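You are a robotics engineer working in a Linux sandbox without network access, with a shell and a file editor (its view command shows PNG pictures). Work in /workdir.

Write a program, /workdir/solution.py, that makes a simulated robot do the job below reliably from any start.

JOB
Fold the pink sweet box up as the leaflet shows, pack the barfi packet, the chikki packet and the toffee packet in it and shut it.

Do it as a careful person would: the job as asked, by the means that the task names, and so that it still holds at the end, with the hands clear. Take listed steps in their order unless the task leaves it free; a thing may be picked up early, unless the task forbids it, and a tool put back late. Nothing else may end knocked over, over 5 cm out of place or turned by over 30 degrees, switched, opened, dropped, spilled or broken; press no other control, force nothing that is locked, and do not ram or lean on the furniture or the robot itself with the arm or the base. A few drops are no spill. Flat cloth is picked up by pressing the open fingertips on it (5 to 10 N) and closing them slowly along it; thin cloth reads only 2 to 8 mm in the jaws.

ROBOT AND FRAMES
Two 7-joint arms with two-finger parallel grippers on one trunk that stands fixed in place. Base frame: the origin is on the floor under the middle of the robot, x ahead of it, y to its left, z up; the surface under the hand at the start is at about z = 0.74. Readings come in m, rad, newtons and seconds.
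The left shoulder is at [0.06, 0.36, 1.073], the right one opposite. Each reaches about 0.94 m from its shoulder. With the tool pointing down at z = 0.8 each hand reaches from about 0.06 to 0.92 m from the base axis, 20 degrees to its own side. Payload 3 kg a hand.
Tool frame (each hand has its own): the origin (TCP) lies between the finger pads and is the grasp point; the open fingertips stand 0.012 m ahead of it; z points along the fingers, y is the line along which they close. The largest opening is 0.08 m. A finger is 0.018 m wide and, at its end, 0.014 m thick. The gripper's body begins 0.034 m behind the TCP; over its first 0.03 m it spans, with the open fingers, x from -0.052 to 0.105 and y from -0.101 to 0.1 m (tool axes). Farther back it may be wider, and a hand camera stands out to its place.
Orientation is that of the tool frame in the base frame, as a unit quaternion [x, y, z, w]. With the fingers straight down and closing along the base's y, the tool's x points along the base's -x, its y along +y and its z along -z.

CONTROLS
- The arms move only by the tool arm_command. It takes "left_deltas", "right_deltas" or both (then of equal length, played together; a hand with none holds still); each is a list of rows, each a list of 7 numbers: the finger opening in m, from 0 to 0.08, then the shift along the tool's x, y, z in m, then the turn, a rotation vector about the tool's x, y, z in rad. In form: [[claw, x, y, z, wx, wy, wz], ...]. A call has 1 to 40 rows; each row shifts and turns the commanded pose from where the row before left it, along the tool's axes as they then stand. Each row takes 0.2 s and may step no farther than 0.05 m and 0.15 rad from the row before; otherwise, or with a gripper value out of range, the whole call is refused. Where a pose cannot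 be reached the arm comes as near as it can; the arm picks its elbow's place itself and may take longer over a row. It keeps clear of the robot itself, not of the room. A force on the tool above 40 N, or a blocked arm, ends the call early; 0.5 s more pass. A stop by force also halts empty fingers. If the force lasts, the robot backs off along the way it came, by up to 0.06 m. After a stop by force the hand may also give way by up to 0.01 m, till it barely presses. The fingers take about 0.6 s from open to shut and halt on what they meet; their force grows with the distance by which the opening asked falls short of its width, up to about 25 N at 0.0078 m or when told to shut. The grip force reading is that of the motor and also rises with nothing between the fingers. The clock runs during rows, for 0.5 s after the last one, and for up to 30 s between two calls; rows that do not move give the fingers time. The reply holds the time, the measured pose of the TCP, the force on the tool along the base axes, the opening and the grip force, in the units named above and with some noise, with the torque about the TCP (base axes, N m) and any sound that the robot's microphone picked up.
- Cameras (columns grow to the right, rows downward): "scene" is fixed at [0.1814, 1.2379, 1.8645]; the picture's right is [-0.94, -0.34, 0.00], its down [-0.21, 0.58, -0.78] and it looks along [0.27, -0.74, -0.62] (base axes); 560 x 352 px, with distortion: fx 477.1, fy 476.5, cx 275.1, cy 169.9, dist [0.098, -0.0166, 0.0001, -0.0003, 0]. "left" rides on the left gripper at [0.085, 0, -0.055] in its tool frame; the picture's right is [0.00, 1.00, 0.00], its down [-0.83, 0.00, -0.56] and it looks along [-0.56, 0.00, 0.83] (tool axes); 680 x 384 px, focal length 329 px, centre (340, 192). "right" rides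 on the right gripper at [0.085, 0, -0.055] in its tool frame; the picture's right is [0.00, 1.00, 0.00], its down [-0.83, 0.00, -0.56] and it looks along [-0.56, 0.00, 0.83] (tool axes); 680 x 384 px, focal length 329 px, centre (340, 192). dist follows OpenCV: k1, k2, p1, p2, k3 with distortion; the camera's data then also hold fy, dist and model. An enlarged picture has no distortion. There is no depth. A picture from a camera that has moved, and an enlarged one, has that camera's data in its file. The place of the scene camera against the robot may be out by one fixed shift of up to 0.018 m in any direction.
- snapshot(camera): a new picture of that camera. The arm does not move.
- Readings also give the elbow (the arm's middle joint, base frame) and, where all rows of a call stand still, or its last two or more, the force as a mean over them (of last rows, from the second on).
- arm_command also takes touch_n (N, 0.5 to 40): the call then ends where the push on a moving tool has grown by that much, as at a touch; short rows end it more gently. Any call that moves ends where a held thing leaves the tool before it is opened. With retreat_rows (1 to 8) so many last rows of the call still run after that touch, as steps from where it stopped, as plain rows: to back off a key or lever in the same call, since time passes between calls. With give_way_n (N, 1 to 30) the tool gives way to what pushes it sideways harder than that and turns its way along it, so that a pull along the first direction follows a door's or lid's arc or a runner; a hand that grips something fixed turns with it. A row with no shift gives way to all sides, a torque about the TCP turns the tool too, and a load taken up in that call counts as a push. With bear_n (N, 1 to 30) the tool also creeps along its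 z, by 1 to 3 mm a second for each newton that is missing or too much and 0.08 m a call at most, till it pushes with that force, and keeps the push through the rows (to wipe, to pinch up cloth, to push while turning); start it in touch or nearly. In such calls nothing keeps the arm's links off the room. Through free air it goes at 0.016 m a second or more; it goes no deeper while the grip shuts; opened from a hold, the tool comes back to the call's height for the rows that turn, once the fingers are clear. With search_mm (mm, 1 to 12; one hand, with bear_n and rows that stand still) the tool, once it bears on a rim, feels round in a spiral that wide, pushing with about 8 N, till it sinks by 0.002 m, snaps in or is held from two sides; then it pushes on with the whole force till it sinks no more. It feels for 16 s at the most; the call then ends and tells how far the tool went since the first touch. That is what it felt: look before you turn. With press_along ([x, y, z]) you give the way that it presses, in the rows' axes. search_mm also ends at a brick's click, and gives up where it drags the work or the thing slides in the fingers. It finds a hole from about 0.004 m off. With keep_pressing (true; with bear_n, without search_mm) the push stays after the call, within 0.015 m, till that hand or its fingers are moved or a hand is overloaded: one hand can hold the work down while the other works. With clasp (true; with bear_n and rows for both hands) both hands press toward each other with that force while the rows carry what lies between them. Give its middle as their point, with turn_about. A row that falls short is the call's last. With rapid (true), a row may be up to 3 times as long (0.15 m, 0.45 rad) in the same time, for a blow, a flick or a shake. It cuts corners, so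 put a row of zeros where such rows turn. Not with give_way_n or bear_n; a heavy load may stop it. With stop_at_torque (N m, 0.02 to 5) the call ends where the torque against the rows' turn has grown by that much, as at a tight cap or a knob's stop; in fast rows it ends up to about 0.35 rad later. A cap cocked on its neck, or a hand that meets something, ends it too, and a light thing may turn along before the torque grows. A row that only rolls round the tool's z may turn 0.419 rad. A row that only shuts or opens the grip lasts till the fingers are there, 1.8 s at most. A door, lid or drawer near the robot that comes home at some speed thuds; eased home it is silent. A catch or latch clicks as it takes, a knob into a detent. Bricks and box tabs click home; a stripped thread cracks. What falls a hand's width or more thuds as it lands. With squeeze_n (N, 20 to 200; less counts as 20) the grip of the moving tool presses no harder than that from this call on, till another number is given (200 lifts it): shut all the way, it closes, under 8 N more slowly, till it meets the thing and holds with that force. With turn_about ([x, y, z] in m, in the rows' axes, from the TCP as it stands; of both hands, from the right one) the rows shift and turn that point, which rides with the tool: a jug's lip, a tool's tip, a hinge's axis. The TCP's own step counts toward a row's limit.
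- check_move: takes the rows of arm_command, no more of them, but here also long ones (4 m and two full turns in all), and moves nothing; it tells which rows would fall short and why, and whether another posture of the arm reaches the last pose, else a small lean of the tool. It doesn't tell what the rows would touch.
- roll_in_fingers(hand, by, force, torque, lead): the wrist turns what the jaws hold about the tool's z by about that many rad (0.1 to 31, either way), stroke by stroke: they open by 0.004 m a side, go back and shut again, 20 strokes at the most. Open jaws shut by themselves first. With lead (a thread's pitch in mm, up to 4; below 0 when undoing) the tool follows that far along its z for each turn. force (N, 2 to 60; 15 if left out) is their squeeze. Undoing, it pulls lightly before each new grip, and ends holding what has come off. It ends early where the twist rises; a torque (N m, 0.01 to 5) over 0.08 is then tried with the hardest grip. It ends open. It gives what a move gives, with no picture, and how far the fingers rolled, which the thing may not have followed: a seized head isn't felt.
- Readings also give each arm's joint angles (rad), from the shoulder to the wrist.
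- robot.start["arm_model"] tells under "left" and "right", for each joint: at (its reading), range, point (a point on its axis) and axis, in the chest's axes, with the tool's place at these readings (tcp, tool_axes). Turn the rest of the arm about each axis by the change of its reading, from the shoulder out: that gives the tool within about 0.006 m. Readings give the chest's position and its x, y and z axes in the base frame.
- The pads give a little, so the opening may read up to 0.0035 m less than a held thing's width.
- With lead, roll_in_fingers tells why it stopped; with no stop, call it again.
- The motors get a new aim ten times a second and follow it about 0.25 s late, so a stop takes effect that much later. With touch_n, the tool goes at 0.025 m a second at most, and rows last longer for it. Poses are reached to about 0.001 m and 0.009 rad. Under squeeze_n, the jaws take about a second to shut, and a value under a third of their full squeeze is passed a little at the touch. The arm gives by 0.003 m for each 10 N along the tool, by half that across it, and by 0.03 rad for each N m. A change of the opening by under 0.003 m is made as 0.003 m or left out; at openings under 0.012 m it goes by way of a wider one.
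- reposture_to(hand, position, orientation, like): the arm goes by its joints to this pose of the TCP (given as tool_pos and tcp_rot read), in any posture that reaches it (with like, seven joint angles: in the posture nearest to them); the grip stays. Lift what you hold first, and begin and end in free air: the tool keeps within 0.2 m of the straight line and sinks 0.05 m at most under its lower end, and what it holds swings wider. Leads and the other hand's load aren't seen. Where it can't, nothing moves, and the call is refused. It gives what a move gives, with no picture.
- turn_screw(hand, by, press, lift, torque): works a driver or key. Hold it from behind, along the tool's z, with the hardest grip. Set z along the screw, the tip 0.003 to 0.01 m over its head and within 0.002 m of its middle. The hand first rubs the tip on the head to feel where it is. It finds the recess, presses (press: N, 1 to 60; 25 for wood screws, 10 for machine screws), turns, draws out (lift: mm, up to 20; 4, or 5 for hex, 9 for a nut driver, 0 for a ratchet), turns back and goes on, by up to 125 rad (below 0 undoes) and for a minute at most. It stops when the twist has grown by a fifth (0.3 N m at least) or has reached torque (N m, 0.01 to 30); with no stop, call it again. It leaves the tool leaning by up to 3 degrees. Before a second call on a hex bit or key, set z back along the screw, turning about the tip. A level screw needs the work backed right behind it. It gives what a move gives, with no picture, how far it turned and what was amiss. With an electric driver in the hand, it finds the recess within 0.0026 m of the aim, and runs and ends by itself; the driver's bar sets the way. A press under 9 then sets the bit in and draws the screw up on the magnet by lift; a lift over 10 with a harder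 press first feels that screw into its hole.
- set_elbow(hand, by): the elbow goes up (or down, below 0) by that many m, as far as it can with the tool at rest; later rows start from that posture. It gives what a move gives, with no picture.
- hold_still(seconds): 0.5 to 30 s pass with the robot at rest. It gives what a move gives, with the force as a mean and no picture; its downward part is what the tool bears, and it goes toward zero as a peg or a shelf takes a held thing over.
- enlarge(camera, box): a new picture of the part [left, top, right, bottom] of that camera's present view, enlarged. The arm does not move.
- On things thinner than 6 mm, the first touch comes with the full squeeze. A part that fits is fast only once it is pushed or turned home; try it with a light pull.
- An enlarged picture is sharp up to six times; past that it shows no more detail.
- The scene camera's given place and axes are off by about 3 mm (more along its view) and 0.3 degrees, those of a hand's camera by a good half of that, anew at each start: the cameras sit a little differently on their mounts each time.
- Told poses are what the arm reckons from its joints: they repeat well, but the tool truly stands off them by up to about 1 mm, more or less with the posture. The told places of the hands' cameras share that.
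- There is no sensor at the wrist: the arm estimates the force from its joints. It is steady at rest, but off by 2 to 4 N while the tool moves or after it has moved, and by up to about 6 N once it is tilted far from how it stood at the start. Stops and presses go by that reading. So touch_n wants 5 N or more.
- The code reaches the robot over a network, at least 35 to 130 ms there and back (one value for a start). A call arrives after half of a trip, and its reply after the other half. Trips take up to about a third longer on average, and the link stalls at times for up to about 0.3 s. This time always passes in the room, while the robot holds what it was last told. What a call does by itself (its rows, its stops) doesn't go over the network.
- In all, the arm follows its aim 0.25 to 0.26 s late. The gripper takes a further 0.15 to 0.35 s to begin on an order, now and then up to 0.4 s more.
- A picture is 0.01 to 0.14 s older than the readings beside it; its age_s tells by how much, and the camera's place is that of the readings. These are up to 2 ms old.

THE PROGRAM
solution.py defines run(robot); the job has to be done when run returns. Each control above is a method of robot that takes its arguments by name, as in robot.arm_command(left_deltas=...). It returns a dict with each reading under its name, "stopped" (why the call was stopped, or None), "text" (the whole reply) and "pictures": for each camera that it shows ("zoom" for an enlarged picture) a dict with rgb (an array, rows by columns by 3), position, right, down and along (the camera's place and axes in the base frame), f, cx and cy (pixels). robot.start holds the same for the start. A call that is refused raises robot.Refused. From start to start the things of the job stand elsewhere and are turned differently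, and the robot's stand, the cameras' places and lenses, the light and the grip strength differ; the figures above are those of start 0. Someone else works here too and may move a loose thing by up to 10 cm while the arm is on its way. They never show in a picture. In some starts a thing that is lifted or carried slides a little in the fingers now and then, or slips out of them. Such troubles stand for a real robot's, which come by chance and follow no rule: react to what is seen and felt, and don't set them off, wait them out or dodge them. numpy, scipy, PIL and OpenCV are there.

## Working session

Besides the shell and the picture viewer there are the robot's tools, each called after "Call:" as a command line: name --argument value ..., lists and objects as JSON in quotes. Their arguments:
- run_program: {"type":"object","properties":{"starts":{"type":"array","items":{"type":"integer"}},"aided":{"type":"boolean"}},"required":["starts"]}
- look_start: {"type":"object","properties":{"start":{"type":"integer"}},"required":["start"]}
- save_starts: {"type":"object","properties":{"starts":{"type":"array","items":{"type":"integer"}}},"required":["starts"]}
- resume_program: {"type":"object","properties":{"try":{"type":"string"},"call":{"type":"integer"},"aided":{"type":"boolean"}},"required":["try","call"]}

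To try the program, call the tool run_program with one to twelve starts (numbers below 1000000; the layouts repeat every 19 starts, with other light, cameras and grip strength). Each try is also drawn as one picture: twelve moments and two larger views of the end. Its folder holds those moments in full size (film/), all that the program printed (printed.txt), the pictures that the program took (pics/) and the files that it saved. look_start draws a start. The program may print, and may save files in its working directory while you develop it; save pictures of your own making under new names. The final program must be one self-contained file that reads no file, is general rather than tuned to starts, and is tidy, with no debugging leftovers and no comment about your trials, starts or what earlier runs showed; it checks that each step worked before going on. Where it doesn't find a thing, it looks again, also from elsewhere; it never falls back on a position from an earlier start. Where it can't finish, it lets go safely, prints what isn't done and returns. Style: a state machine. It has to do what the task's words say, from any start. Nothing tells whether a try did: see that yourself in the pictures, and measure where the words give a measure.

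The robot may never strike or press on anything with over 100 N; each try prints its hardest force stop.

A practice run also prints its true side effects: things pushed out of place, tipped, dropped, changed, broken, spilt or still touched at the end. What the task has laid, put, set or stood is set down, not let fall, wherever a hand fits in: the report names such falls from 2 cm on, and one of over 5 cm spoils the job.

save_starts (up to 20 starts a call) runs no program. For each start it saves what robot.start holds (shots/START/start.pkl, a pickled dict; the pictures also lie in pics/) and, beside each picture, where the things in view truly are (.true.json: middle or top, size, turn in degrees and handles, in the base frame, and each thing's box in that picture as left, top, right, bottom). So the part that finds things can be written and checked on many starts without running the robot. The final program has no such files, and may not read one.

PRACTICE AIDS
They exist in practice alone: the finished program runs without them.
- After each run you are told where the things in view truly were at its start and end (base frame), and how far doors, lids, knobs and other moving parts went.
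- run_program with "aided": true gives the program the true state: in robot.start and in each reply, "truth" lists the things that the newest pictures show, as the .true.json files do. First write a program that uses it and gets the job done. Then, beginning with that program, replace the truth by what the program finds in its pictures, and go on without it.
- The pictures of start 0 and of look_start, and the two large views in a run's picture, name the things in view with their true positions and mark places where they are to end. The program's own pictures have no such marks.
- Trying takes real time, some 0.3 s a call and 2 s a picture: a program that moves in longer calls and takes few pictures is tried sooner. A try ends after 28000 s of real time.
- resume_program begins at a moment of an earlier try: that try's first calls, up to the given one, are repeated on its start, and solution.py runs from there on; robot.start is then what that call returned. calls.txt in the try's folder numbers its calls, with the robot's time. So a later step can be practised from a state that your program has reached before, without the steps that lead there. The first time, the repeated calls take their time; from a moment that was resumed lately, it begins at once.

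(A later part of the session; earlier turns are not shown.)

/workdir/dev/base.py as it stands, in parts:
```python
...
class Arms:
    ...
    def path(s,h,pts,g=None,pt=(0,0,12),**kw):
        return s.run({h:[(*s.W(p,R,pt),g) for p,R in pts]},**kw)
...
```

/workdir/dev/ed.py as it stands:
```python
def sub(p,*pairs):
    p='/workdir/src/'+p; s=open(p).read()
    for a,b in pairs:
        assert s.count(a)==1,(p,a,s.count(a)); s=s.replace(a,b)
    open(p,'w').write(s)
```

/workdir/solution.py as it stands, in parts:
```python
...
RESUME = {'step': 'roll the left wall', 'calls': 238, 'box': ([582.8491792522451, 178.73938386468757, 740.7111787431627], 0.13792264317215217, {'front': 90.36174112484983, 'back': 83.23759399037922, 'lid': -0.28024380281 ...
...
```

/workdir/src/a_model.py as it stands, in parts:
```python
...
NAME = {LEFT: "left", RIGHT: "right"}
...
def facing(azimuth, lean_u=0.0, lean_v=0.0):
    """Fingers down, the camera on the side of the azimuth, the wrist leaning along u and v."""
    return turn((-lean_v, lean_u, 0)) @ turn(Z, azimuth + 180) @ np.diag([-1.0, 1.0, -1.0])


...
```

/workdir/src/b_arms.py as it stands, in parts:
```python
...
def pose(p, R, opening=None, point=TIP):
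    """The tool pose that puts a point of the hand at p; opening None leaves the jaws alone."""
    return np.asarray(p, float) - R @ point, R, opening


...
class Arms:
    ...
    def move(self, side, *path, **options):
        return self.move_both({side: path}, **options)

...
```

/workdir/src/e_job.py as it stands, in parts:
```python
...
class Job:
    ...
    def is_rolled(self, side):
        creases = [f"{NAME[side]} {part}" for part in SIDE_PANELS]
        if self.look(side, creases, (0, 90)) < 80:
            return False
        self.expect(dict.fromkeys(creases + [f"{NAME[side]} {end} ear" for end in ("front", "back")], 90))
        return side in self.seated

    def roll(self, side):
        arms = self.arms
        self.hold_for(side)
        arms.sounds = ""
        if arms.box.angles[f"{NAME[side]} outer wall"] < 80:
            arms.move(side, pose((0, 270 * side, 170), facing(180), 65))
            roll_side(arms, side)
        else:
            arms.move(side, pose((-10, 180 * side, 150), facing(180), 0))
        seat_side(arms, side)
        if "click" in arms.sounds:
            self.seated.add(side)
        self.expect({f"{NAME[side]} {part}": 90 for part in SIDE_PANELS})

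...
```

```bash
cd /workdir && cat runs/040_start1/log.txt | cut -c1-220; cat dev/mv.sh; dev/mv.sh 040_start1 "roll the left" XXX 'F|L|T|r[fb]e|l[fb]e|B' | cut -c1-200
```

```text
== roll the left wall #238 t=0
  look#240l 0.89 at [582.7 178. ] 0.1 true[-0.5 -1. ] -0.2 B=83 lo=0 lt=0 li=0 rfe=82/85 
  look#243l 0.90 at [583.  178.5] 0.1 true[-0.9 -1.4] -0.2 B=83 rfe=83/85 
   >> #270 heard: click, click
  look#285l 0.88 at [581.6 179.5] 0.1 true[-0.6 -1.9] -0.0 B=89 lo=90 lt=90 li=90/94 rfe=82/85 
!! The box is packed and shut.
#!/bin/bash
# mv.sh RUN from to [drop-regex]
sed -n "/== $2/,/== $3/p" /workdir/runs/$1/moves.txt | sed -E "s/ \|.*//; s/ (${4:-XX})=[-0-9]+//g; s/\.[0-9]([] ])/\1/g; s/ +/ /g; s/\[ /[/g" | cut -c1-150
== roll the left wall
#239 410 l[10 199 230] F[-1 -0 -0] g80 true[-0 -1] -0.2
#241 412 r[-54 -59 43] F[1 1 10] g2 true[-0 -1. ] -0.2
#242 413 l[9 199 231] F[-1 -0 -1. ] g80 true[-0 -1. ] -0.2
#244 elbow left [165. 356. 1382.] [165 381. 1382] [-0.576, 0.086, 0.499, 2.218, 0.175, 0.871, -1.766]
#245 419 l[0. 269 170] F[-0 0 -1] g65 true[-0 -1] -0.1
#246 421 l[-0 290 14] F[-0 -0 -0] g65 true[-0 -1] -0.2
#247 422 l[-0. 290 6. ] F[-3 -0 3] g64 true[-0 -1] -0.2
#248 423 l[-0 290 6] F[-1 -0 -0] g65 true[-0 -1] -0.2
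#249 425 l[0 282 6] F[-0 7 -1. ] g64 true[-1. -2] -0.4
#250 429 l[0 238 89] F[-2 1 1] g64 li=18 lt=45 true[-1 -2] -0.5
#251 431 l[-0 273 71] F[0 0 -1] g65 li=5 lt=18 true[-1 -2] -0.1
#252 433 l[-3. 295 4] F[1 1 0] g65 li=5 lt=18 true[-1 -2] -0.1
#253 435 l[-3 271 24] F[0 1 -2] g65 li=8 lt=24 lo=2 true[-1 -2. ] -0.0
#254 440 l[-3 130 75] F[1 0 -0] g65 li=16 lt=66 lo=48 true[-2. -1] -0.1
#255 442 l[-4. 73 70] F[1 -0 -0] g65 lt=62 li=11 lo=85 true[-2. -1] -0.1
#256 445 l[-3 82 38] F[0 -0. 1] g28 li=78 lo=89 lt=79 true[-1 -1] -0.1
#257 447 l[-3 84 33] F[0 -1. 1] g20 li=89 lo=89 lt=78 true[-2. -1] -0.1
#258 448 l[-3 87 33] F[-1 -4 4. ] g12 li=104 lo=90 lt=71 true[-2. -0] 0.0
#259 449 l[-3 87 33] F[-1 -2 7. ] g12 li=104 lo=90 lt=71 true[-2. -0] 0.0
#260 450 l[-3 87 33] F[-3 -2 10] g12 li=104 lo=90 lt=71 true[-2. -0] 0.0
#261 451 l[-2 87 31] F[-3. -2 10] g13 li=104 lo=90 lt=71 true[-2. -0] 0.0
#262 451 l[-2 87 29] F[-4. -1 10] g13 li=104 lo=90 lt=71 true[-2. -0] 0.0
#263 452 l[-2 87 29] F[-4 -2. 13] g13 li=104 lo=90 lt=71 true[-2. -0] 0.0
#264 453 l[-2 88. 29] F[-5 -1 18] g13 li=104 lo=90 lt=71 true[-2. -0] 0.0
#265 454 l[-2 88 29] F[-5 -1 21] g12 li=106 lo=90 lt=70 true[-2. -0] 0.0
#266 457 l[-1 88 29] F[-4 -1 18] g12 li=108 lo=90 lt=69 true[-1 -0] -0.0
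#267 457 l[-1 88 29] F[-8 -0 23] g12 li=108 lo=90 lt=69 true[-2. -0] -0.1
#268 459 l[-1 89 29] F[-5 2 23] g9 li=109 lo=90 lt=71 true[-2. -0] -0.1
#269 461 l[-2 88 28] F[-5. 0 22] g10 li=101 lo=90 lt=78 true[-2. -0] -0.0
#270 462 l[-2 88 28] F[-6. 0 25] g10 li=99 lo=90 lt=80 true[-2. -0] -0.0
#271 463 l[-2. 88 27] F[-7 0 29] g11 li=97 lo=90 lt=83 true[-2. -0] 0.0
#272 464 l[-3 90 29] F[0 -0 -2. ] g24 lo=90 li=96 lt=84 true[-2. -0] -0.1
#274 467 l[-3 89 109] F[0 -0 -2. ] g24 lt=84 li=96 lo=90 true[-2. -0] -0.1
#275 468 l[-3 88 109] F[-0 -0 -1] g0 lt=84 li=96 lo=90 true[-2. -0] -0.1
#276 469 l[-2 88 79] F[-0 1 0. ] g0 lt=84 li=96 lo=90 true[-2. -0] -0.1
#277 470 l[-2 88 74] F[-1 -0 0] g0 lt=84 li=96 lo=90 true[-2. -0] -0.1
#278 471 l[-2 88 74] F[-2 0 3] g0 lt=84 li=96 lo=90 true[-2. -1] -0.1
#279 472 l[-2 87 74] F[-4 -0 8] g0 lt=84 li=96 lo=90 true[-1 -1] -0.1
#280 473 l[-2 88. 74. ] F[-7 -0 14] g0 lt=84 li=96 lo=90 true[-1 -1] -0.1
#281 474 l[-2 87 73] F[-6 0 14] g0 lt=84 li=96 lo=90 true[-1 -1] -0.1
#282 474 l[-2 87 73] F[-7 -0 18] g0 lt=86 li=94 lo=90 true[-1 -1. ] -0.1
#283 476 l[-9 180 150] F[1. 1 -3] g0 lt=85 lo=90 true[-2. -0] -0.1
#284 480 l[10 200 230] F[1 1 -2] g79 li=94 true[-2. -0] -0.0
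#286 481 l[10 200 230] F[1 0 -0] g79 li=94 true[-0 -1] -0.0
#287 482 r[-55 -59 43. ] F[-2 0 -0] g2 li=94 true[-1 -1] -0.1
#288 483 r[-55 -59 43. ] F[-2 0 -1] g29 li=94 true[-1 -1] -0.1
#289 485 r[-55 -60 179] F[-1 1. -0] g29 lt=85 true[-1 -1] -0.1
#290 487 r[-50 -180. 209] F[-2 1 0. ] g29 lt=85 lo=90 true[-1 -1] -0.1
#291 488 r[10 -199 230] F[-2 2 -0] g79 lt=85 lo=90 li=94 true[-1 -1] -0.1
#292 489 r[10. -199 230] F[-2 2. -0] g79 lt=85 lo=90 li=94 true[-1 -1] -0.1
```

```bash
cd /workdir && sed -n 294,300p src/d_folds.py && sed -n 1,45p src/e_job.py && cat src/z_dev.py dev/mk.py && nproc
```

```text
        (-15, 116, 21), (0, 117, 18), (10, 118, 14), (20, 119, 10), (30, 120, 3), (40, 120, -4),
        (46, 121, -9), (52, 121, -14), (56, 119, -17), (60, 115, -20))], step=6)
    arms.move(LEFT, *[lid_press(*row) for row in (
        (62, 30, -12), (66, 26, -5), (72, 25, 0), (78, 25, 0), (84, 25, 0), (88, 25, 0), (92, 25, 0))], step=3)
    arms.wait(6)
    arms.nudge(LEFT, 15 * Z)
    arms.rise(LEFT, 200)


# ---------------------------------------------------------------- the job

SIDE_PANELS = ("outer wall", "wall top", "inner wall")
TRIES = 4


class Job:
    """The steps of the job. Each has a check, which looks at the box, and an action."""

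    def __init__(self, robot):
        self.robot, self.arms, self.card = robot, Arms(robot), Card()
        self.mounts = {side: np.zeros(6) for side in NAME}
        self.holder, self.grip = None, None
        self.leaflet, self.calibrated = None, False
        self.seated, self.tried = set(), set()

    def steps(self):
        def fold(name, watcher, creases, span, least, action, *args):
            return name, lambda: self.look(watcher, creases, span) >= least, lambda: action(*args)

        yield "find the blank", lambda: self.leaflet is not None, self.survey
        yield "calibrate the cameras", lambda: self.calibrated, self.calibrate
        side = RIGHT if self.arms.box.yaw > -5 else LEFT
        yield fold("lift the front wall", side, ["front"], (0, 100), 6, self.lift_front, side)
        yield fold("fold the front wall", side, ["front"], (0, 100), 70, self.fold_front, side)
        yield fold("raise the back wall", LEFT, ["back"], (0, 100), 37, self.raise_back)
        yield fold("fold the back wall", LEFT, ["back"], (20, 100), 70, self.fold_back)
        for side in (RIGHT, LEFT):
            for ear, action in (("back ear", fold_back_ear), ("front ear", fold_front_ear)):
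                crease = f"{NAME[side]} {ear}"
                yield fold(f"fold the {crease}", side, [crease], (-10, 100), 60, self.fold_ear, side, crease, action)
        yield fold("straighten the back wall", LEFT, ["back"], (40, 100), 81, self.straighten_back)
        for side in (LEFT, RIGHT):
            yield f"roll the {NAME[side]} wall", lambda: self.is_rolled(side), lambda: self.roll(side)
        for side in (RIGHT, LEFT):
            crease = f"{NAME[side]} wing"
            yield fold(f"fold the {crease}", side, [crease], (0, 110), 78, self.fold_wing, side)
        yield fold("fold the flap", LEFT, ["flap"], (0, 100), 55, self.fold_flap)
        for level, packet in enumerate(PACKETS):
            yield (f"pack the {packet.name} packet", lambda: self.is_packed(packet, level),
                   lambda: self.pack(packet, level))
        yield fold("shut the lid", LEFT, ["lid"], (-80, 95), 85, self.shut)



# ---------------------------------------------------------------- dev hooks
import json, pickle, time, builtins
np.set_printoptions(suppress=True, precision=1, linewidth=200)
LOG = open("log.txt", "w"); REC = []
def log(*a): builtins.print(*a, file=LOG); LOG.flush()
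def print(*a): log("!!", *a); builtins.print(*a)
SH = {"front": "F", "back": "B", "lid": "L", "flap": "T"}; TN = {"front wall": "front", "back wall": "back", "lid": "lid", "tuck flap": "flap"}
for _n in NAME.values():
    for _p, _s in (("front ear", "fe"), ("back ear", "be"), ("outer wall", "o"), ("wall top", "t"), ("inner wall", "i"), ("wing", "w")):
        SH[f"{_n} {_p}"] = _n[0] + _s; TN[f"{_n} {_p}".replace("wing", "lid wing")] = f"{_n} {_p}"
G = dict(calls=0, truth=[], t=0, pics=0)
class Proxy:
    def __init__(s, r): s.r = r; s.start = r.start; s.Refused = r.Refused
    def __getattr__(s, k):
        def f(**kw):
            G["calls"] += 1
            r = getattr(s.r, k)(**kw); G["t"] = r.get("t", G["t"])
            if "truth" in r: G["truth"] = r["truth"]
            if k == "snapshot": G["data"] = r["pictures"][kw["camera"]]
            for ln in r["text"].split("\n"):
                if k not in ("snapshot", "set_elbow") and not ln.startswith(("t:", "left_", "right_", "chest", "left joints", "right joints", "stops so far", "hardest press", "truth")) and "as was asked" not in ln and "elbow" not in ln: log(f"   >> #{G['calls']}", ln[:200])
            if k in ("set_elbow", "reposture_to"): builtins.print(f"#{G['calls']} elbow {kw['hand']}", np.array(G["job"].arms.reply[kw["hand"] + "_elbow"]) * 1000, np.array(r[kw["hand"] + "_elbow"]) * 1000, r[kw["hand"] + "_joint angles"], file=MOV)
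            if k == "arm_command":
                a = G["job"].arms; a.reply = r
                builtins.print(f"#{G['calls']} {G['t']:.1f}", *[f"{NAME[s_][0]}{a.where(s_)} F{a.force(s_)} g{a.width(s_):.1f}" for s_ in NAME if NAME[s_] + "_deltas" in kw], "touch" if r["stopped"] else "", " ".join(f"{SH[n]}={v:.0f}" for n, v in tang().items() if abs(v) > 1.5), tpose(a.box), "|", *[f"{n_[0]}e{np.array(r[n_ + '_elbow']) * 1000} {np.round(np.degrees(r[n_ + '_joint angles']))}" for n_ in NAME.values()], file=MOV, flush=True)
            return r
        return f
MOV = open("moves.txt", "w")
def tang(): return {TN[t["name"][15:]]: t["now"] for t in G["truth"] if "now" in t and t["name"][15:] in TN}
def tpose(box):
    T = {TN.get(t["name"][15:], t["name"][15:]): t for t in G["truth"] if t["name"].startswith("pink")}
    A = tang(); ref = Box((0, 0, 0), 0).folded(A); R, t = ref.frames(); names = list(PANELS); a = []; b = []
    for n, th in T.items():
        if n == "": a.append(0); b.append(complex(*th["centre"][:2]))
        elif n in PANELS and "pivot" in th:
            par = PANELS[n][0]; q = par
            while q != "floor" and q in A: q = PANELS[q][0]
            if q != "floor": continue
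            p = vec(*PANELS[n][1], 0)
            if "ear" in n: p[0] = -90 if "front" in n else 90
            if "wing" in n: p[0] = 175.8
            w = R[names.index(par)] @ p + t[names.index(par)]; a.append(complex(*w[:2])); b.append(complex(*th["pivot"][:2]))
    if len(a) < 3: return "?"
    a = np.array(a); b = 1000 * np.array(b); r = ((b - b.mean()) * np.conj(a - a.mean())).sum(); r /= abs(r); o = b.mean() - r * a.mean()
    e = box.from_base((o.real, o.imag, 740))
    return f"true{e[:2]} {np.degrees(np.angle(r)) - box.yaw:.1f}"
def wrap(cls, name, after):
    f = getattr(cls, name)
    def g(self, *a, **k):
        t0 = time.time(); r = f(self, *a, **k); after(self, r, time.time() - t0, *a, **k); return r
    setattr(cls, name, g)
def _pic(job, r, dt, side):
    r.call = G["calls"]; r.side = side
    REC.append(dict(call=G["calls"], side=side, hands=r.hands, mount=job.mounts[side], box=(job.arms.box.origin, job.arms.box.yaw, job.arms.box.angles), truth=G["truth"], cam={k: v for k, v in G["data"].items() if k != "rgb"}))
    pickle.dump(REC, open("rec.pkl", "wb"))
wrap(Job, "picture", _pic)
def _loc(card, r, dt, box, pic, creases=(), span=None, **k):
    b, share = r; A = tang()
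    for x in REC:
        if x["call"] == pic.call: x.update(creases=creases, span=span, out=(b.origin, b.yaw, b.angles))
    pickle.dump(REC, open("rec.pkl", "wb"))
    log(f"  look#{pic.call}{NAME[pic.side][0]} {share:.2f} at {b.origin[:2]} {b.yaw:.1f} {tpose(b)}", " ".join(f"{SH[n]}={v:.0f}" + (f"/{A[n]:.0f}" if n in A and abs(A[n] - v) > 2.5 else "") for n, v in b.angles.items() if n in creases or (n in A and abs(A[n] - v) > 2.5) or (n in ("back", "lid") and abs(v) > 5)), f"{dt:.1f}s" if dt > 2.5 else "")
wrap(Card, "locate", _loc)
wrap(Card, "calibrate", lambda c, r, dt, box, views: log("  calib z", round(r[0].origin[2], 1), tpose(r[0]), *[np.round(m, 2).tolist() for m in r[1].values()], [round(c.evidence(r[0], p)[1], 2) for _, p in views]))
def _fit(p, r, dt, pic, place):
    t = [t for t in G["truth"] if t["name"].startswith(p.name)]
    log(f"  fit#{pic.call} {p.name} {r[1]:.2f} {r[0]}", t and (r[0][:3] - 1000 * np.array(t[0]["centre"]) - (0, 0, 8), round((r[0][3] - t[0]["yaw"] + 90) % 180 - 90, 1), t[0]["tilt"]))
wrap(Packet, "fit", _fit)
_steps = Job.steps
def steps(job):
    G["job"] = job; skip = RESUME and RESUME["step"]
    if RESUME:
        job.arms.box = Box(*RESUME["box"]); job.mounts = {k: np.array(v) for k, v in RESUME["mounts"].items()}; job.holder, job.grip = RESUME["hold"]
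        job.leaflet = RESUME["leaflet"]; job.calibrated = True; job.seated = set(RESUME["seated"]); job.arms.opening = RESUME["opening"]; G["calls"] = RESUME["calls"]
        job.arms.aim = {k: (np.array(p), np.array(R)) for k, (p, R) in RESUME["aim"].items()}
    for step in _steps(job):
        if skip and step[0] != skip: continue
        skip = None
        if step[0] == STOP: return
        b = job.arms.box
        builtins.print(repr(dict(step=step[0], calls=G["calls"], box=(b.origin.tolist(), b.yaw, {k: float(v) for k, v in b.angles.items()}), mounts={k: v.tolist() for k, v in job.mounts.items()}, hold=(job.holder, job.grip), leaflet=job.leaflet and float(job.leaflet), seated=list(job.seated), opening={k: float(v) for k, v in job.arms.opening.items()}, aim={k: (p.tolist(), R.tolist()) for k, (p, R) in job.arms.aim.items()})), file=open("states.txt", "a"))
        log(f"== {step[0]} #{G['calls']} t={G['t']:.0f}"); builtins.print("==", step[0], file=MOV)
        yield step
    log(f"== end #{G['calls']} t={G['t']:.0f}")
Job.steps = steps
_run = run
def run(robot): _run(Proxy(robot))
"""mk.py [final] [stop=NAME] [resume=RUN:STEP]"""
import sys,glob
o=dict(a.split('=',1) if '=' in a else (a,1) for a in sys.argv[1:])
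s=''.join(open(f).read() for f in sorted(glob.glob('/workdir/src/[a-y]_*.py')))
if 'final' not in o:
    R='None'
    if 'resume' in o:
        run,step=o['resume'].split(':')
        R=[l for l in open(f'/workdir/runs/{run}/states.txt') if step in eval(l,{'inf':1e9})['step']][0].strip().replace('inf','1e9'); print('resume call',eval(R)['calls'],eval(R)['step'])
    s+=f"\nRESUME = {R}\nSTOP = {o.get('stop')!r}\n"+open('/workdir/src/z_dev.py').read()
open('/workdir/solution.py','w').write(s); compile(s,'solution.py','exec')
2
```

```bash
cd /workdir && cat dev/ed.py && python3 - <<'E'
import sys; sys.path.insert(0,'dev')
from ed import sub
sub('e_job.py',
("self.seated, self.tried = set(), set()","self.clicks, self.tried = dict.fromkeys(NAME, 0), set()"),
("        return side in self.seated\n","        return self.clicks[side] >= 2\n"),
("""        if "click" in arms.sounds:
            self.seated.add(side)
""","""        self.clicks[side] += max(arms.sounds.count("click"), 0.7)
"""),
("""            arms.move(side, pose((0, 270 * side, 170), facing(180), 65))
            roll_side""","""            self.clicks[side] = 0
            arms.move(side, pose((0, 270 * side, 170), facing(180), 65))
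            roll_side"""))
sub('z_dev.py',('job.seated = set(RESUME["seated"])','job.clicks = RESUME.get("clicks") or {s: 2 * (s in RESUME["seated"]) for s in NAME}'),('seated=list(job.seated)','clicks=job.clicks'))
E
python3 dev/mk.py && cat src/c_vision.py
```

```text
def sub(p,*pairs):
    p='/workdir/src/'+p; s=open(p).read()
    for a,b in pairs:
        assert s.count(a)==1,(p,a,s.count(a)); s=s.replace(a,b)
    open(p,'w').write(s)

# ---------------------------------------------------------------- vision

class Picture:
    """A hand camera's picture; mount is the camera's offset (mm) and turn on its bracket."""

    def __init__(self, data, mount=np.zeros(6), hands=()):
        self.rgb = cv2.GaussianBlur(data["rgb"].astype(np.float32), (0, 0), 0.7)
        self.size = vec(*self.rgb.shape[1::-1])
        self.focal, self.centre = data["f"], vec(data["cx"], data["cy"]) - 0.5
        self.told = (1000 * np.array(data["position"]),
                     np.array([data["right"], data["down"], data["along"]]))
        self.hands = hands
        self.remount(mount)
        r, g, b = cv2.split(self.rgb)
        light, magenta = r + g + b + 30, np.minimum(r + b - 2 * g, r - g)
        self.layers = np.dstack([light, magenta, np.clip((magenta / light - 0.025) / 0.04, 0, 1)])

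    def remount(self, mount):
        position, axes = self.told
        self.position, self.axes = position + mount[:3] @ axes, turn(mount[3:]) @ axes

    def project(self, points):
        q = (points - self.position) @ self.axes.T
        return self.centre + self.focal * q[..., :2] / np.maximum(q[..., 2:], 1)

    def on_level(self, pixels, z):
        """Where the rays through these pixels meet a level plane."""
        rays = np.insert((pixels - self.centre) / self.focal, 2, 1, axis=-1) @ self.axes
        return self.position + rays * (z - self.position[2]) / np.minimum(rays[..., 2:], -1e-3)

    def shows(self, points, margin=4):
        """Which points lie within the picture and are not hidden by a hand."""
        pixels = self.project(points)
        seen = ((pixels > margin) & (pixels < self.size - margin)).all(-1)
        for tcp, R, blocks in self.hands:
            start = (self.position - tcp) @ R
            rays = (points - self.position) @ R + 1e-9
            for block in blocks:
                a, b = (block[:, 0] - start) / rays, (block[:, 1] - start) / rays
                enter, leave = np.minimum(a, b).max(-1), np.maximum(a, b).min(-1)
                seen &= ~((enter < leave) & (enter > 0) & (enter < 1))
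        return seen

    def sample(self, pixels, image=None):
        xy = pixels.reshape(-1, pixels.shape[-2], 2).astype(np.float32)
        image = self.layers if image is None else image
        values = cv2.remap(image, xy, None, cv2.INTER_LINEAR, borderMode=cv2.BORDER_REPLICATE)
        return values.reshape(pixels.shape[:-1] + image.shape[2:])

    def card_edges(self, pixels, normals, reach):
        """Along each normal: how far off the clearest edge of pink card is, and how clear."""
        steps = np.arange(-reach - 2.5, reach + 2.6, 0.5)
        light, magenta, pink = np.moveaxis(
            self.sample(pixels[:, None] + normals[:, None] * steps[:, None]), -1, 0)
        inside, outside = slice(2, -6), slice(6, -2)
        total = light[:, inside] + light[:, outside]
        hue = (magenta[:, inside] - magenta[:, outside]) / total / 0.025
        shade = np.abs(light[:, inside] - light[:, outside]) / total / 0.12
        return best_peaks(np.maximum(hue, shade) * pink[:, :-8], steps[4:-4], reach)


def best_peaks(response, steps, reach):
    """In each row the place and height of the best peak, near ones being preferred."""
    before, middle, after = response[:, :-2], response[:, 1:-1], response[:, 2:]
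    worth = np.tanh(middle) * (1 - 0.4 * np.abs(steps[1:-1]) / reach)
    worth[(middle < before) | (middle < after)] = 0
    best = np.arange(len(worth)), worth.argmax(1)
    bend = np.maximum(2 * middle[best] - before[best] - after[best], 1e-6)
    fine = np.clip((after[best] - before[best]) / bend / 2, -0.5, 0.5)
    return steps[1:-1][best[1]] + fine / 2, np.minimum(middle[best], 1) * (worth[best] > 0)


def least_squares_step(pixels_at, x, normals, offsets, weights, prior, spread):
    """One Gauss-Newton step that moves outline pixels along their normals onto found edges."""
    here = pixels_at(x)
    J = np.array([((pixels_at(x + 0.01 * e) - here) * normals).sum(1) / 0.01
                  for e in np.eye(len(x))]).T
    A = (J.T * weights) @ J + np.diag(spread ** -2.0)
    return x + np.linalg.solve(A, (J.T * weights) @ offsets + (prior - x) / spread ** 2)


class Card:
    """Points on the outlines and faces of the panels, to compare a box with a picture."""

    GRID_ZERO = vec(130, 250)

    def __init__(self):
        edges, faces = [], []
        self.masks = np.zeros((len(PANELS), 500, 430), np.uint8)
        for i, (_, point, axis, outline) in enumerate(PANELS.values()):
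            corners = np.array(outline, float)
            cv2.fillPoly(self.masks[i], [np.round(corners + self.GRID_ZERO).astype(np.int32)], 1)
            way = np.sign(cv2.contourArea(corners.astype(np.float32), True))
            for a, b in zip(corners, np.roll(corners, -1, 0)):
                length = np.linalg.norm(b - a)
                along, count = (b - a) / length, max(1, round(length / 6))
                for p in a + np.outer(np.arange(count) + 0.5, b - a) / count:
                    edges.append((i, *p, 0, way * along[1], -way * along[0], 0, self.crease(i, p)))
            core = cv2.erode(self.masks[i], np.ones((9, 9), np.uint8))[::12, ::12]
            faces += [(i, *(p * 12 - self.GRID_ZERO), 0) for p in np.argwhere(core)[:, ::-1]]
        edges, faces = np.array(edges), np.array(faces)
        self.edge_panel, self.edge_point = edges[:, 0].astype(int), edges[:, 1:4]
        self.edge_out, self.edge_crease = edges[:, 4:7], edges[:, 7].astype(int)
        self.face_panel, self.face_point = faces[:, 0].astype(int), faces[:, 1:]

    @staticmethod
    def crease(panel, p):
        """Number of the panel whose hinge runs through this outline point; 0 on a cut edge."""
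        for k, (name, (parent, _, _, outline)) in enumerate(PANELS.items()):
            if parent and list(PANELS)[panel] in (name, parent):
                other = outline if k != panel else PANELS[parent][3]
                if cv2.pointPolygonTest(np.float32(other), tuple(p), True) > -0.6:
                    return k
        return 0

    @staticmethod
    def place(frames, panel, points):
        return np.einsum("nij,nj->ni", frames[0][panel], points) + frames[1][panel]

    def visible(self, frames, picture, panel, points):
        """The points on the face that is turned to the camera, and which of them it sees."""
        R, t = frames
        eye = np.einsum("kji,kj->ki", R, picture.position - t)
        points = points + np.outer(np.sign(eye[panel, 2]) * HALF_CARD, Z)
        world = self.place(frames, panel, points)
        local = (world - t[:, None]) @ R
        face = (np.sign(eye[:, 2]) * HALF_CARD)[:, None]
        share = (face - local[..., 2]) / (eye[:, 2:] - local[..., 2] + 1e-9)
        hit = local[..., :2] + share[..., None] * (eye[:, None, :2] - local[..., :2])
        cell = np.clip(np.round(hit + self.GRID_ZERO), 0, (429, 499)).astype(int)
        covered = self.masks[np.arange(len(R))[:, None], cell[..., 1], cell[..., 0]] > 0
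        return points, ~(covered & (share > 0.003) & (share < 1)).any(0) & picture.shows(world)

    def outline(self, box, picture):
        """The visible outline: panels, points on them, pixels, outward normals and weights."""
        frames, panel = box.frames(), self.edge_panel
        bend = np.abs([0, *box.angles.values()])[self.edge_crease]
        mitred = self.edge_point + self.edge_out * HALF_CARD * sin(bend)[:, None]
        points, seen = self.visible(frames, picture, panel, mitred)
        pixels, inward, along = (picture.project(self.place(frames, panel, points + step))
                                 for step in (0, -self.edge_out, np.cross(Z, self.edge_out)))
        normals = (along - pixels)[:, ::-1] * (1, -1)
        length = np.linalg.norm(normals, axis=1) + 1e-9
        depth = ((pixels - inward) * normals).sum(1) / length
        normals *= (np.sign(depth) / length)[:, None]
        weights = np.where(self.edge_crease, 0.4, 1) * np.minimum(length, 1)
        keep = seen & (np.abs(depth) > 0.12) & ((bend > 35) | (self.edge_crease == 0))
        return panel[keep], points[keep], pixels[keep], normals[keep], weights[keep]

    def faces(self, box, picture):
        frames = box.frames()
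        points, seen = self.visible(frames, picture, self.face_panel, self.face_point)
        return self.place(frames, self.face_panel, points)[seen]

    def evidence(self, box, picture):
        """How much of the picture speaks for this box, and the share of its outline found."""
        _, _, pixels, normals, weights = self.outline(box, picture)
        faces = self.faces(box, picture)
        if len(pixels) < 10 or len(faces) < 10:
            return 0.0, 0.0
        found = picture.card_edges(pixels, normals, 1.5)[1] @ weights
        not_pink = (1 - picture.sample(picture.project(faces))[:, 2]).sum()
        return found - 0.3 * weights.sum() - 0.7 * not_pink, found / weights.sum()

    def edge_offsets(self, box, picture, reach):
        panel, points, pixels, normals, weights = self.outline(box, picture)
        if len(pixels) < 10:
            return panel, points, normals, 0 * weights, 0 * weights
        offsets, clear = picture.card_edges(pixels, normals, reach)
        return panel, points, normals, offsets, 0.5 * weights * clear ** 2 / (1 + (3 * offsets / reach) ** 2)

    def refine(self, box, picture, loose, reaches=(8, 6, 4, 3, 2, 2)):
        """Fit the box's place, and its creases within their spreads, to the picture's edges."""
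        def build(x):
            return box.placed(*x[:3]).folded(dict(zip(loose, x[3:])))

        x = prior = vec(*box.origin[:2], box.yaw, *(box.angles[name] for name in loose))
        for reach in reaches:
            panel, points, *found = self.edge_offsets(build(x), picture, reach)
            x = least_squares_step(
                lambda y: picture.project(self.place(build(y).frames(), panel, points)),
                x, *found, prior, vec(10, 10, 5, *loose.values()))
        return build(x)

    def scan(self, box, picture, creases, low, high):
        """The common fold of these creases that suits the picture best."""
        return max((box.folded(dict.fromkeys(creases, a)) for a in np.arange(low, high + 1, 2.5)),
                   key=lambda b: self.evidence(b, picture)[0])

    def track(self, box, picture, creases, span):
        """Fit a box that stands about right; the creases named may be anywhere in the span."""
        loose = {name: 3 for name in HINGES if "wall" not in name}
        box = self.refine(box, picture, loose)
        for name in ("back", "lid", "front"):
            if abs(box.angles[name]) > 20 and name not in creases:
                box = self.scan(box, picture, [name], box.angles[name] - 20, box.angles[name] + 20)
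        if creases:
            box = self.scan(box, picture, creases, *span)
        return self.refine(box, picture, loose, (6, 4, 3, 2, 2))

    def locate(self, box, picture, creases=(), span=None, shift=110, swing=32):
        """The box as the picture shows it, moved or not, and the share of its outline found."""
        found = [self.track(box, picture, creases, span)]
        if self.evidence(found[0], picture)[1] < 0.7:
            found += [self.track(b, picture, creases, span) for b in self.search(box, picture, shift, swing)]
        best = max(found, key=lambda b: self.evidence(b, picture)[0])
        return best, self.evidence(best, picture)[1]

    def search(self, box, picture, shift, swing):
        """Places near the box's own at which its faces best cover what is pink."""
        faces = box.from_base(self.place(box.frames(), self.face_panel, self.face_point))[::5]
        pink = cv2.GaussianBlur(picture.layers[..., 2], (0, 0), 3)
        pink[[0, -1]] = pink[:, [0, -1]] = 0.6
        steps = np.arange(-shift, shift + 1, 7.0)
        origins = box.origin + np.stack(np.meshgrid(steps, steps, 0), -1).reshape(-1, 3)
        ranked = []
        for yaw in box.yaw + np.arange(-swing, swing + 1, 4.0):
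            points = origins[:, None] + faces @ turn(Z, yaw).T
            cover = picture.sample(picture.project(points), pink).mean(1)
            ranked += [(cover[i], *origins[i, :2], yaw) for i in np.argsort(cover)[-12:]]
        places = []
        for _, *place in sorted(ranked, reverse=True):
            if len(places) < 6 and all(np.abs(np.subtract(place, p) * (1, 1, 2)).max() > 12 for p in places):
                places.append(place)
        return [box.placed(*place) for place in places]

    def calibrate(self, box, views):
        """From (side, picture) views of the flat blank: its place and both cameras' mounts."""
        def build(x):
            mounts = {LEFT: x[4:10], RIGHT: x[10:]}
            for side, picture in views:
                picture.remount(mounts[side])
            return Box(x[:3], x[3]), mounts

        def pixels_at(x):
            frames = build(x)[0].frames()
            return np.vstack([picture.project(self.place(frames, *edges[:2]))
                              for (_, picture), edges in zip(views, found)])

        x = prior = vec(*box.origin, box.yaw, *np.zeros(12))
        spread = vec(20, 20, 0.8, 5, *2 * [1.6, 1.6, 3.5, 0.18, 0.18, 0.18])
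        for reach in (10, 8, 6, 4, 3, 2, 2):
            found = [self.edge_offsets(build(x)[0], picture, reach) for _, picture in views]
            normals, offsets, weights = (np.concatenate([f[k] for f in found]) for k in (2, 3, 4))
            x = least_squares_step(pixels_at, x, normals, offsets, 0.4 * weights, prior, spread)
        return build(x)


def plan_grid(x0, x1, y0, y1, z, cell):
    return np.stack(np.meshgrid(np.arange(x0, x1, cell), np.arange(y0, y1, cell), z), -1)[:, :, 0]


def pink_middle(picture, z):
    """The middle of the largest pink patch on the table, or None."""
    grid = plan_grid(200, 1000, -500, 700, z, 4)
    pink = (picture.sample(picture.project(grid))[..., 2] > 0.7) & picture.shows(grid)
    count, labels, stats, _ = cv2.connectedComponentsWithStats(pink.astype(np.uint8))
    if count > 1 and stats[1:, cv2.CC_STAT_AREA].max() > 2000:
        return grid[labels == 1 + stats[1:, cv2.CC_STAT_AREA].argmax()].mean(0)
    return None


def leaflet_foot(picture, blank_faces, y0, y1):
    """The least x of the leaflet standing behind the blank, between y0 and y1."""
    x, _, z = blank_faces.mean(0)
    grid = plan_grid(x + 60, x + 600, y0 - 300, y1 + 100, z, 4)
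    light, _, pink = np.moveaxis(picture.sample(picture.project(grid)), -1, 0)
    card_light = np.median(picture.sample(picture.project(blank_faces))[:, 0])
    paper = ((light > 0.9 * card_light) & (pink < 0.7) & picture.shows(grid)).astype(np.uint8)
    paper = cv2.morphologyEx(paper, cv2.MORPH_OPEN, np.ones((3, 3)))
    paper = cv2.morphologyEx(paper, cv2.MORPH_CLOSE, np.ones((3, 3)))
    count, labels, stats, _ = cv2.connectedComponentsWithStats(paper)
    sheet = np.isin(labels, [k for k in range(1, count) if stats[k, cv2.CC_STAT_AREA] > 600])
    sheet &= (grid[..., 1] > y0) & (grid[..., 1] < y1)
    return grid[sheet][:, 0].min() if sheet.any() else np.inf


class Packet:
    """A flat packet with a coloured wrapper; a place is its top's middle and its yaw."""

    THICK, LABEL = 16.0, vec(0.93, 0.816, 0)

    def __init__(self, name, length, width, colour):
        self.name, self.length, self.width, self.colour = name, length, width, colour

    def wrapper(self, picture):
        """Per pixel: the wrapper's colour, from about 0 to 1, and how white it is."""
        light = picture.layers[..., 0]
        return np.dstack([self.colour(*cv2.split(picture.rgb), light) / light, picture.rgb.min(2) + 10])

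    def guess(self, picture, middle, reach):
        """The place round this middle where a rim of the packet's size and colour lies."""
        x, y, z = middle
        grid = plan_grid(x - reach, x + reach, y - reach, y + reach, z, 2)
        colour, light = np.moveaxis(picture.sample(picture.project(grid), self.wrapper(picture)), -1, 0)
        shown = picture.shows(grid)
        colour = np.float32(np.clip(colour, 0, 1) * shown)
        label = np.float32(np.clip(2 * light / np.median(light) - 2, 0, 1) * shown)
        offsets, best = plan_grid(-76, 77, -76, 77, 0, 2), (-np.inf, None)
        for yaw in range(0, 180, 5):
            beyond = (np.abs(offsets @ turn(Z, yaw))[..., :2] - (self.length / 2, self.width / 2)).max(-1)
            rim, around, inside = (np.float32(m) / m.sum() for m in (
                (beyond > -6) & (beyond < 2), (beyond > 8) & (beyond < 16), beyond < -6))
            coloured = cv2.filter2D(colour, -1, rim - around, borderType=cv2.BORDER_CONSTANT)
            labelled = cv2.filter2D(label, -1, inside - around, borderType=cv2.BORDER_CONSTANT)
            score = coloured * (1 + np.maximum(labelled, 0))
            if score.max() > best[0]:
                best = score.max(), vec(*grid.reshape(-1, 3)[score.argmax()], yaw)
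        return best[1]

    def outline(self, place, picture):
        """Points of the silhouette and the label's border, their outward ways, which are which."""
        eye = (picture.position - place[:3]) @ turn(Z, place[3])
        points, outward = [], []
        half = vec(self.length / 2, self.width / 2, 0)
        for out, along in ((U, V), (-U, V), (V, U), (-V, U)):
            low = -self.THICK * Z * ((eye - out * half) @ out > 0)
            for k in np.linspace(-0.8, 0.8, round(half @ along / 3)):
                p = (out + k * along) * half
                points += [p + low, p * self.LABEL]
                outward += [out, out]
        return np.array(points), np.array(outward), np.arange(len(points)) % 2 == 1

    def fit(self, picture, place):
        """The place fitted to the picture's edges, and the share of the outline found."""
        def world(x, local):
            return x[:3] + local @ turn(Z, x[3]).T

        image, x = self.wrapper(picture), place
        for reach in (16, 12, 9, 6, 4, 3, 2):
            points, outward, on_label = self.outline(x, picture)
            pixels, along = (picture.project(world(x, points + d)) for d in (0, np.cross(Z, outward)))
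            normals = (along - pixels)[:, ::-1] * (-1, 1)
            normals /= np.linalg.norm(normals, axis=1, keepdims=True) + 1e-9
            steps = np.arange(-reach - 1, reach + 1.1, 0.5)
            colour, light = np.moveaxis(
                picture.sample(pixels[:, None] + normals[:, None] * steps[:, None], image), -1, 0)
            darker = (light[:, :-2] - light[:, 2:]) / light.max(1, keepdims=True) / 0.12
            rim = np.clip(3 * np.roll(colour, -4, 1)[:, 1:-1] + 0.5, 0, 1)
            paler = (colour[:, :-2] - colour[:, 2:]) / 0.15 * np.clip(3 * colour[:, :-2] + 0.5, 0, 1)
            offsets, clear = best_peaks(np.where(on_label[:, None], darker * rim, paler), steps[1:-1], reach)
            shown = picture.shows(world(x, points))
            weights = shown * np.where(on_label, 1, 0.1) * clear ** 2 / (1 + (3 * offsets / reach) ** 2)
            x = least_squares_step(lambda y: picture.project(world(y, points)), x, normals, offsets,
                                   weights, place, vec(15, 15, 15, 8))
        return x, ((clear > 0.3) & shown).mean()


PACKETS = (
    Packet("barfi", 105, 54, lambda r, g, b, light: 7 * np.minimum(g - r, g - b) - 0.1 * light),
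    Packet("chikki", 110, 46, lambda r, g, b, light: 4 * np.min([r - b, 3 * (r - g), 4 * (g - b)], 0) - light),
    Packet("toffee", 95, 50, lambda r, g, b, light: 7 * np.minimum(b - r, b - g)))
```

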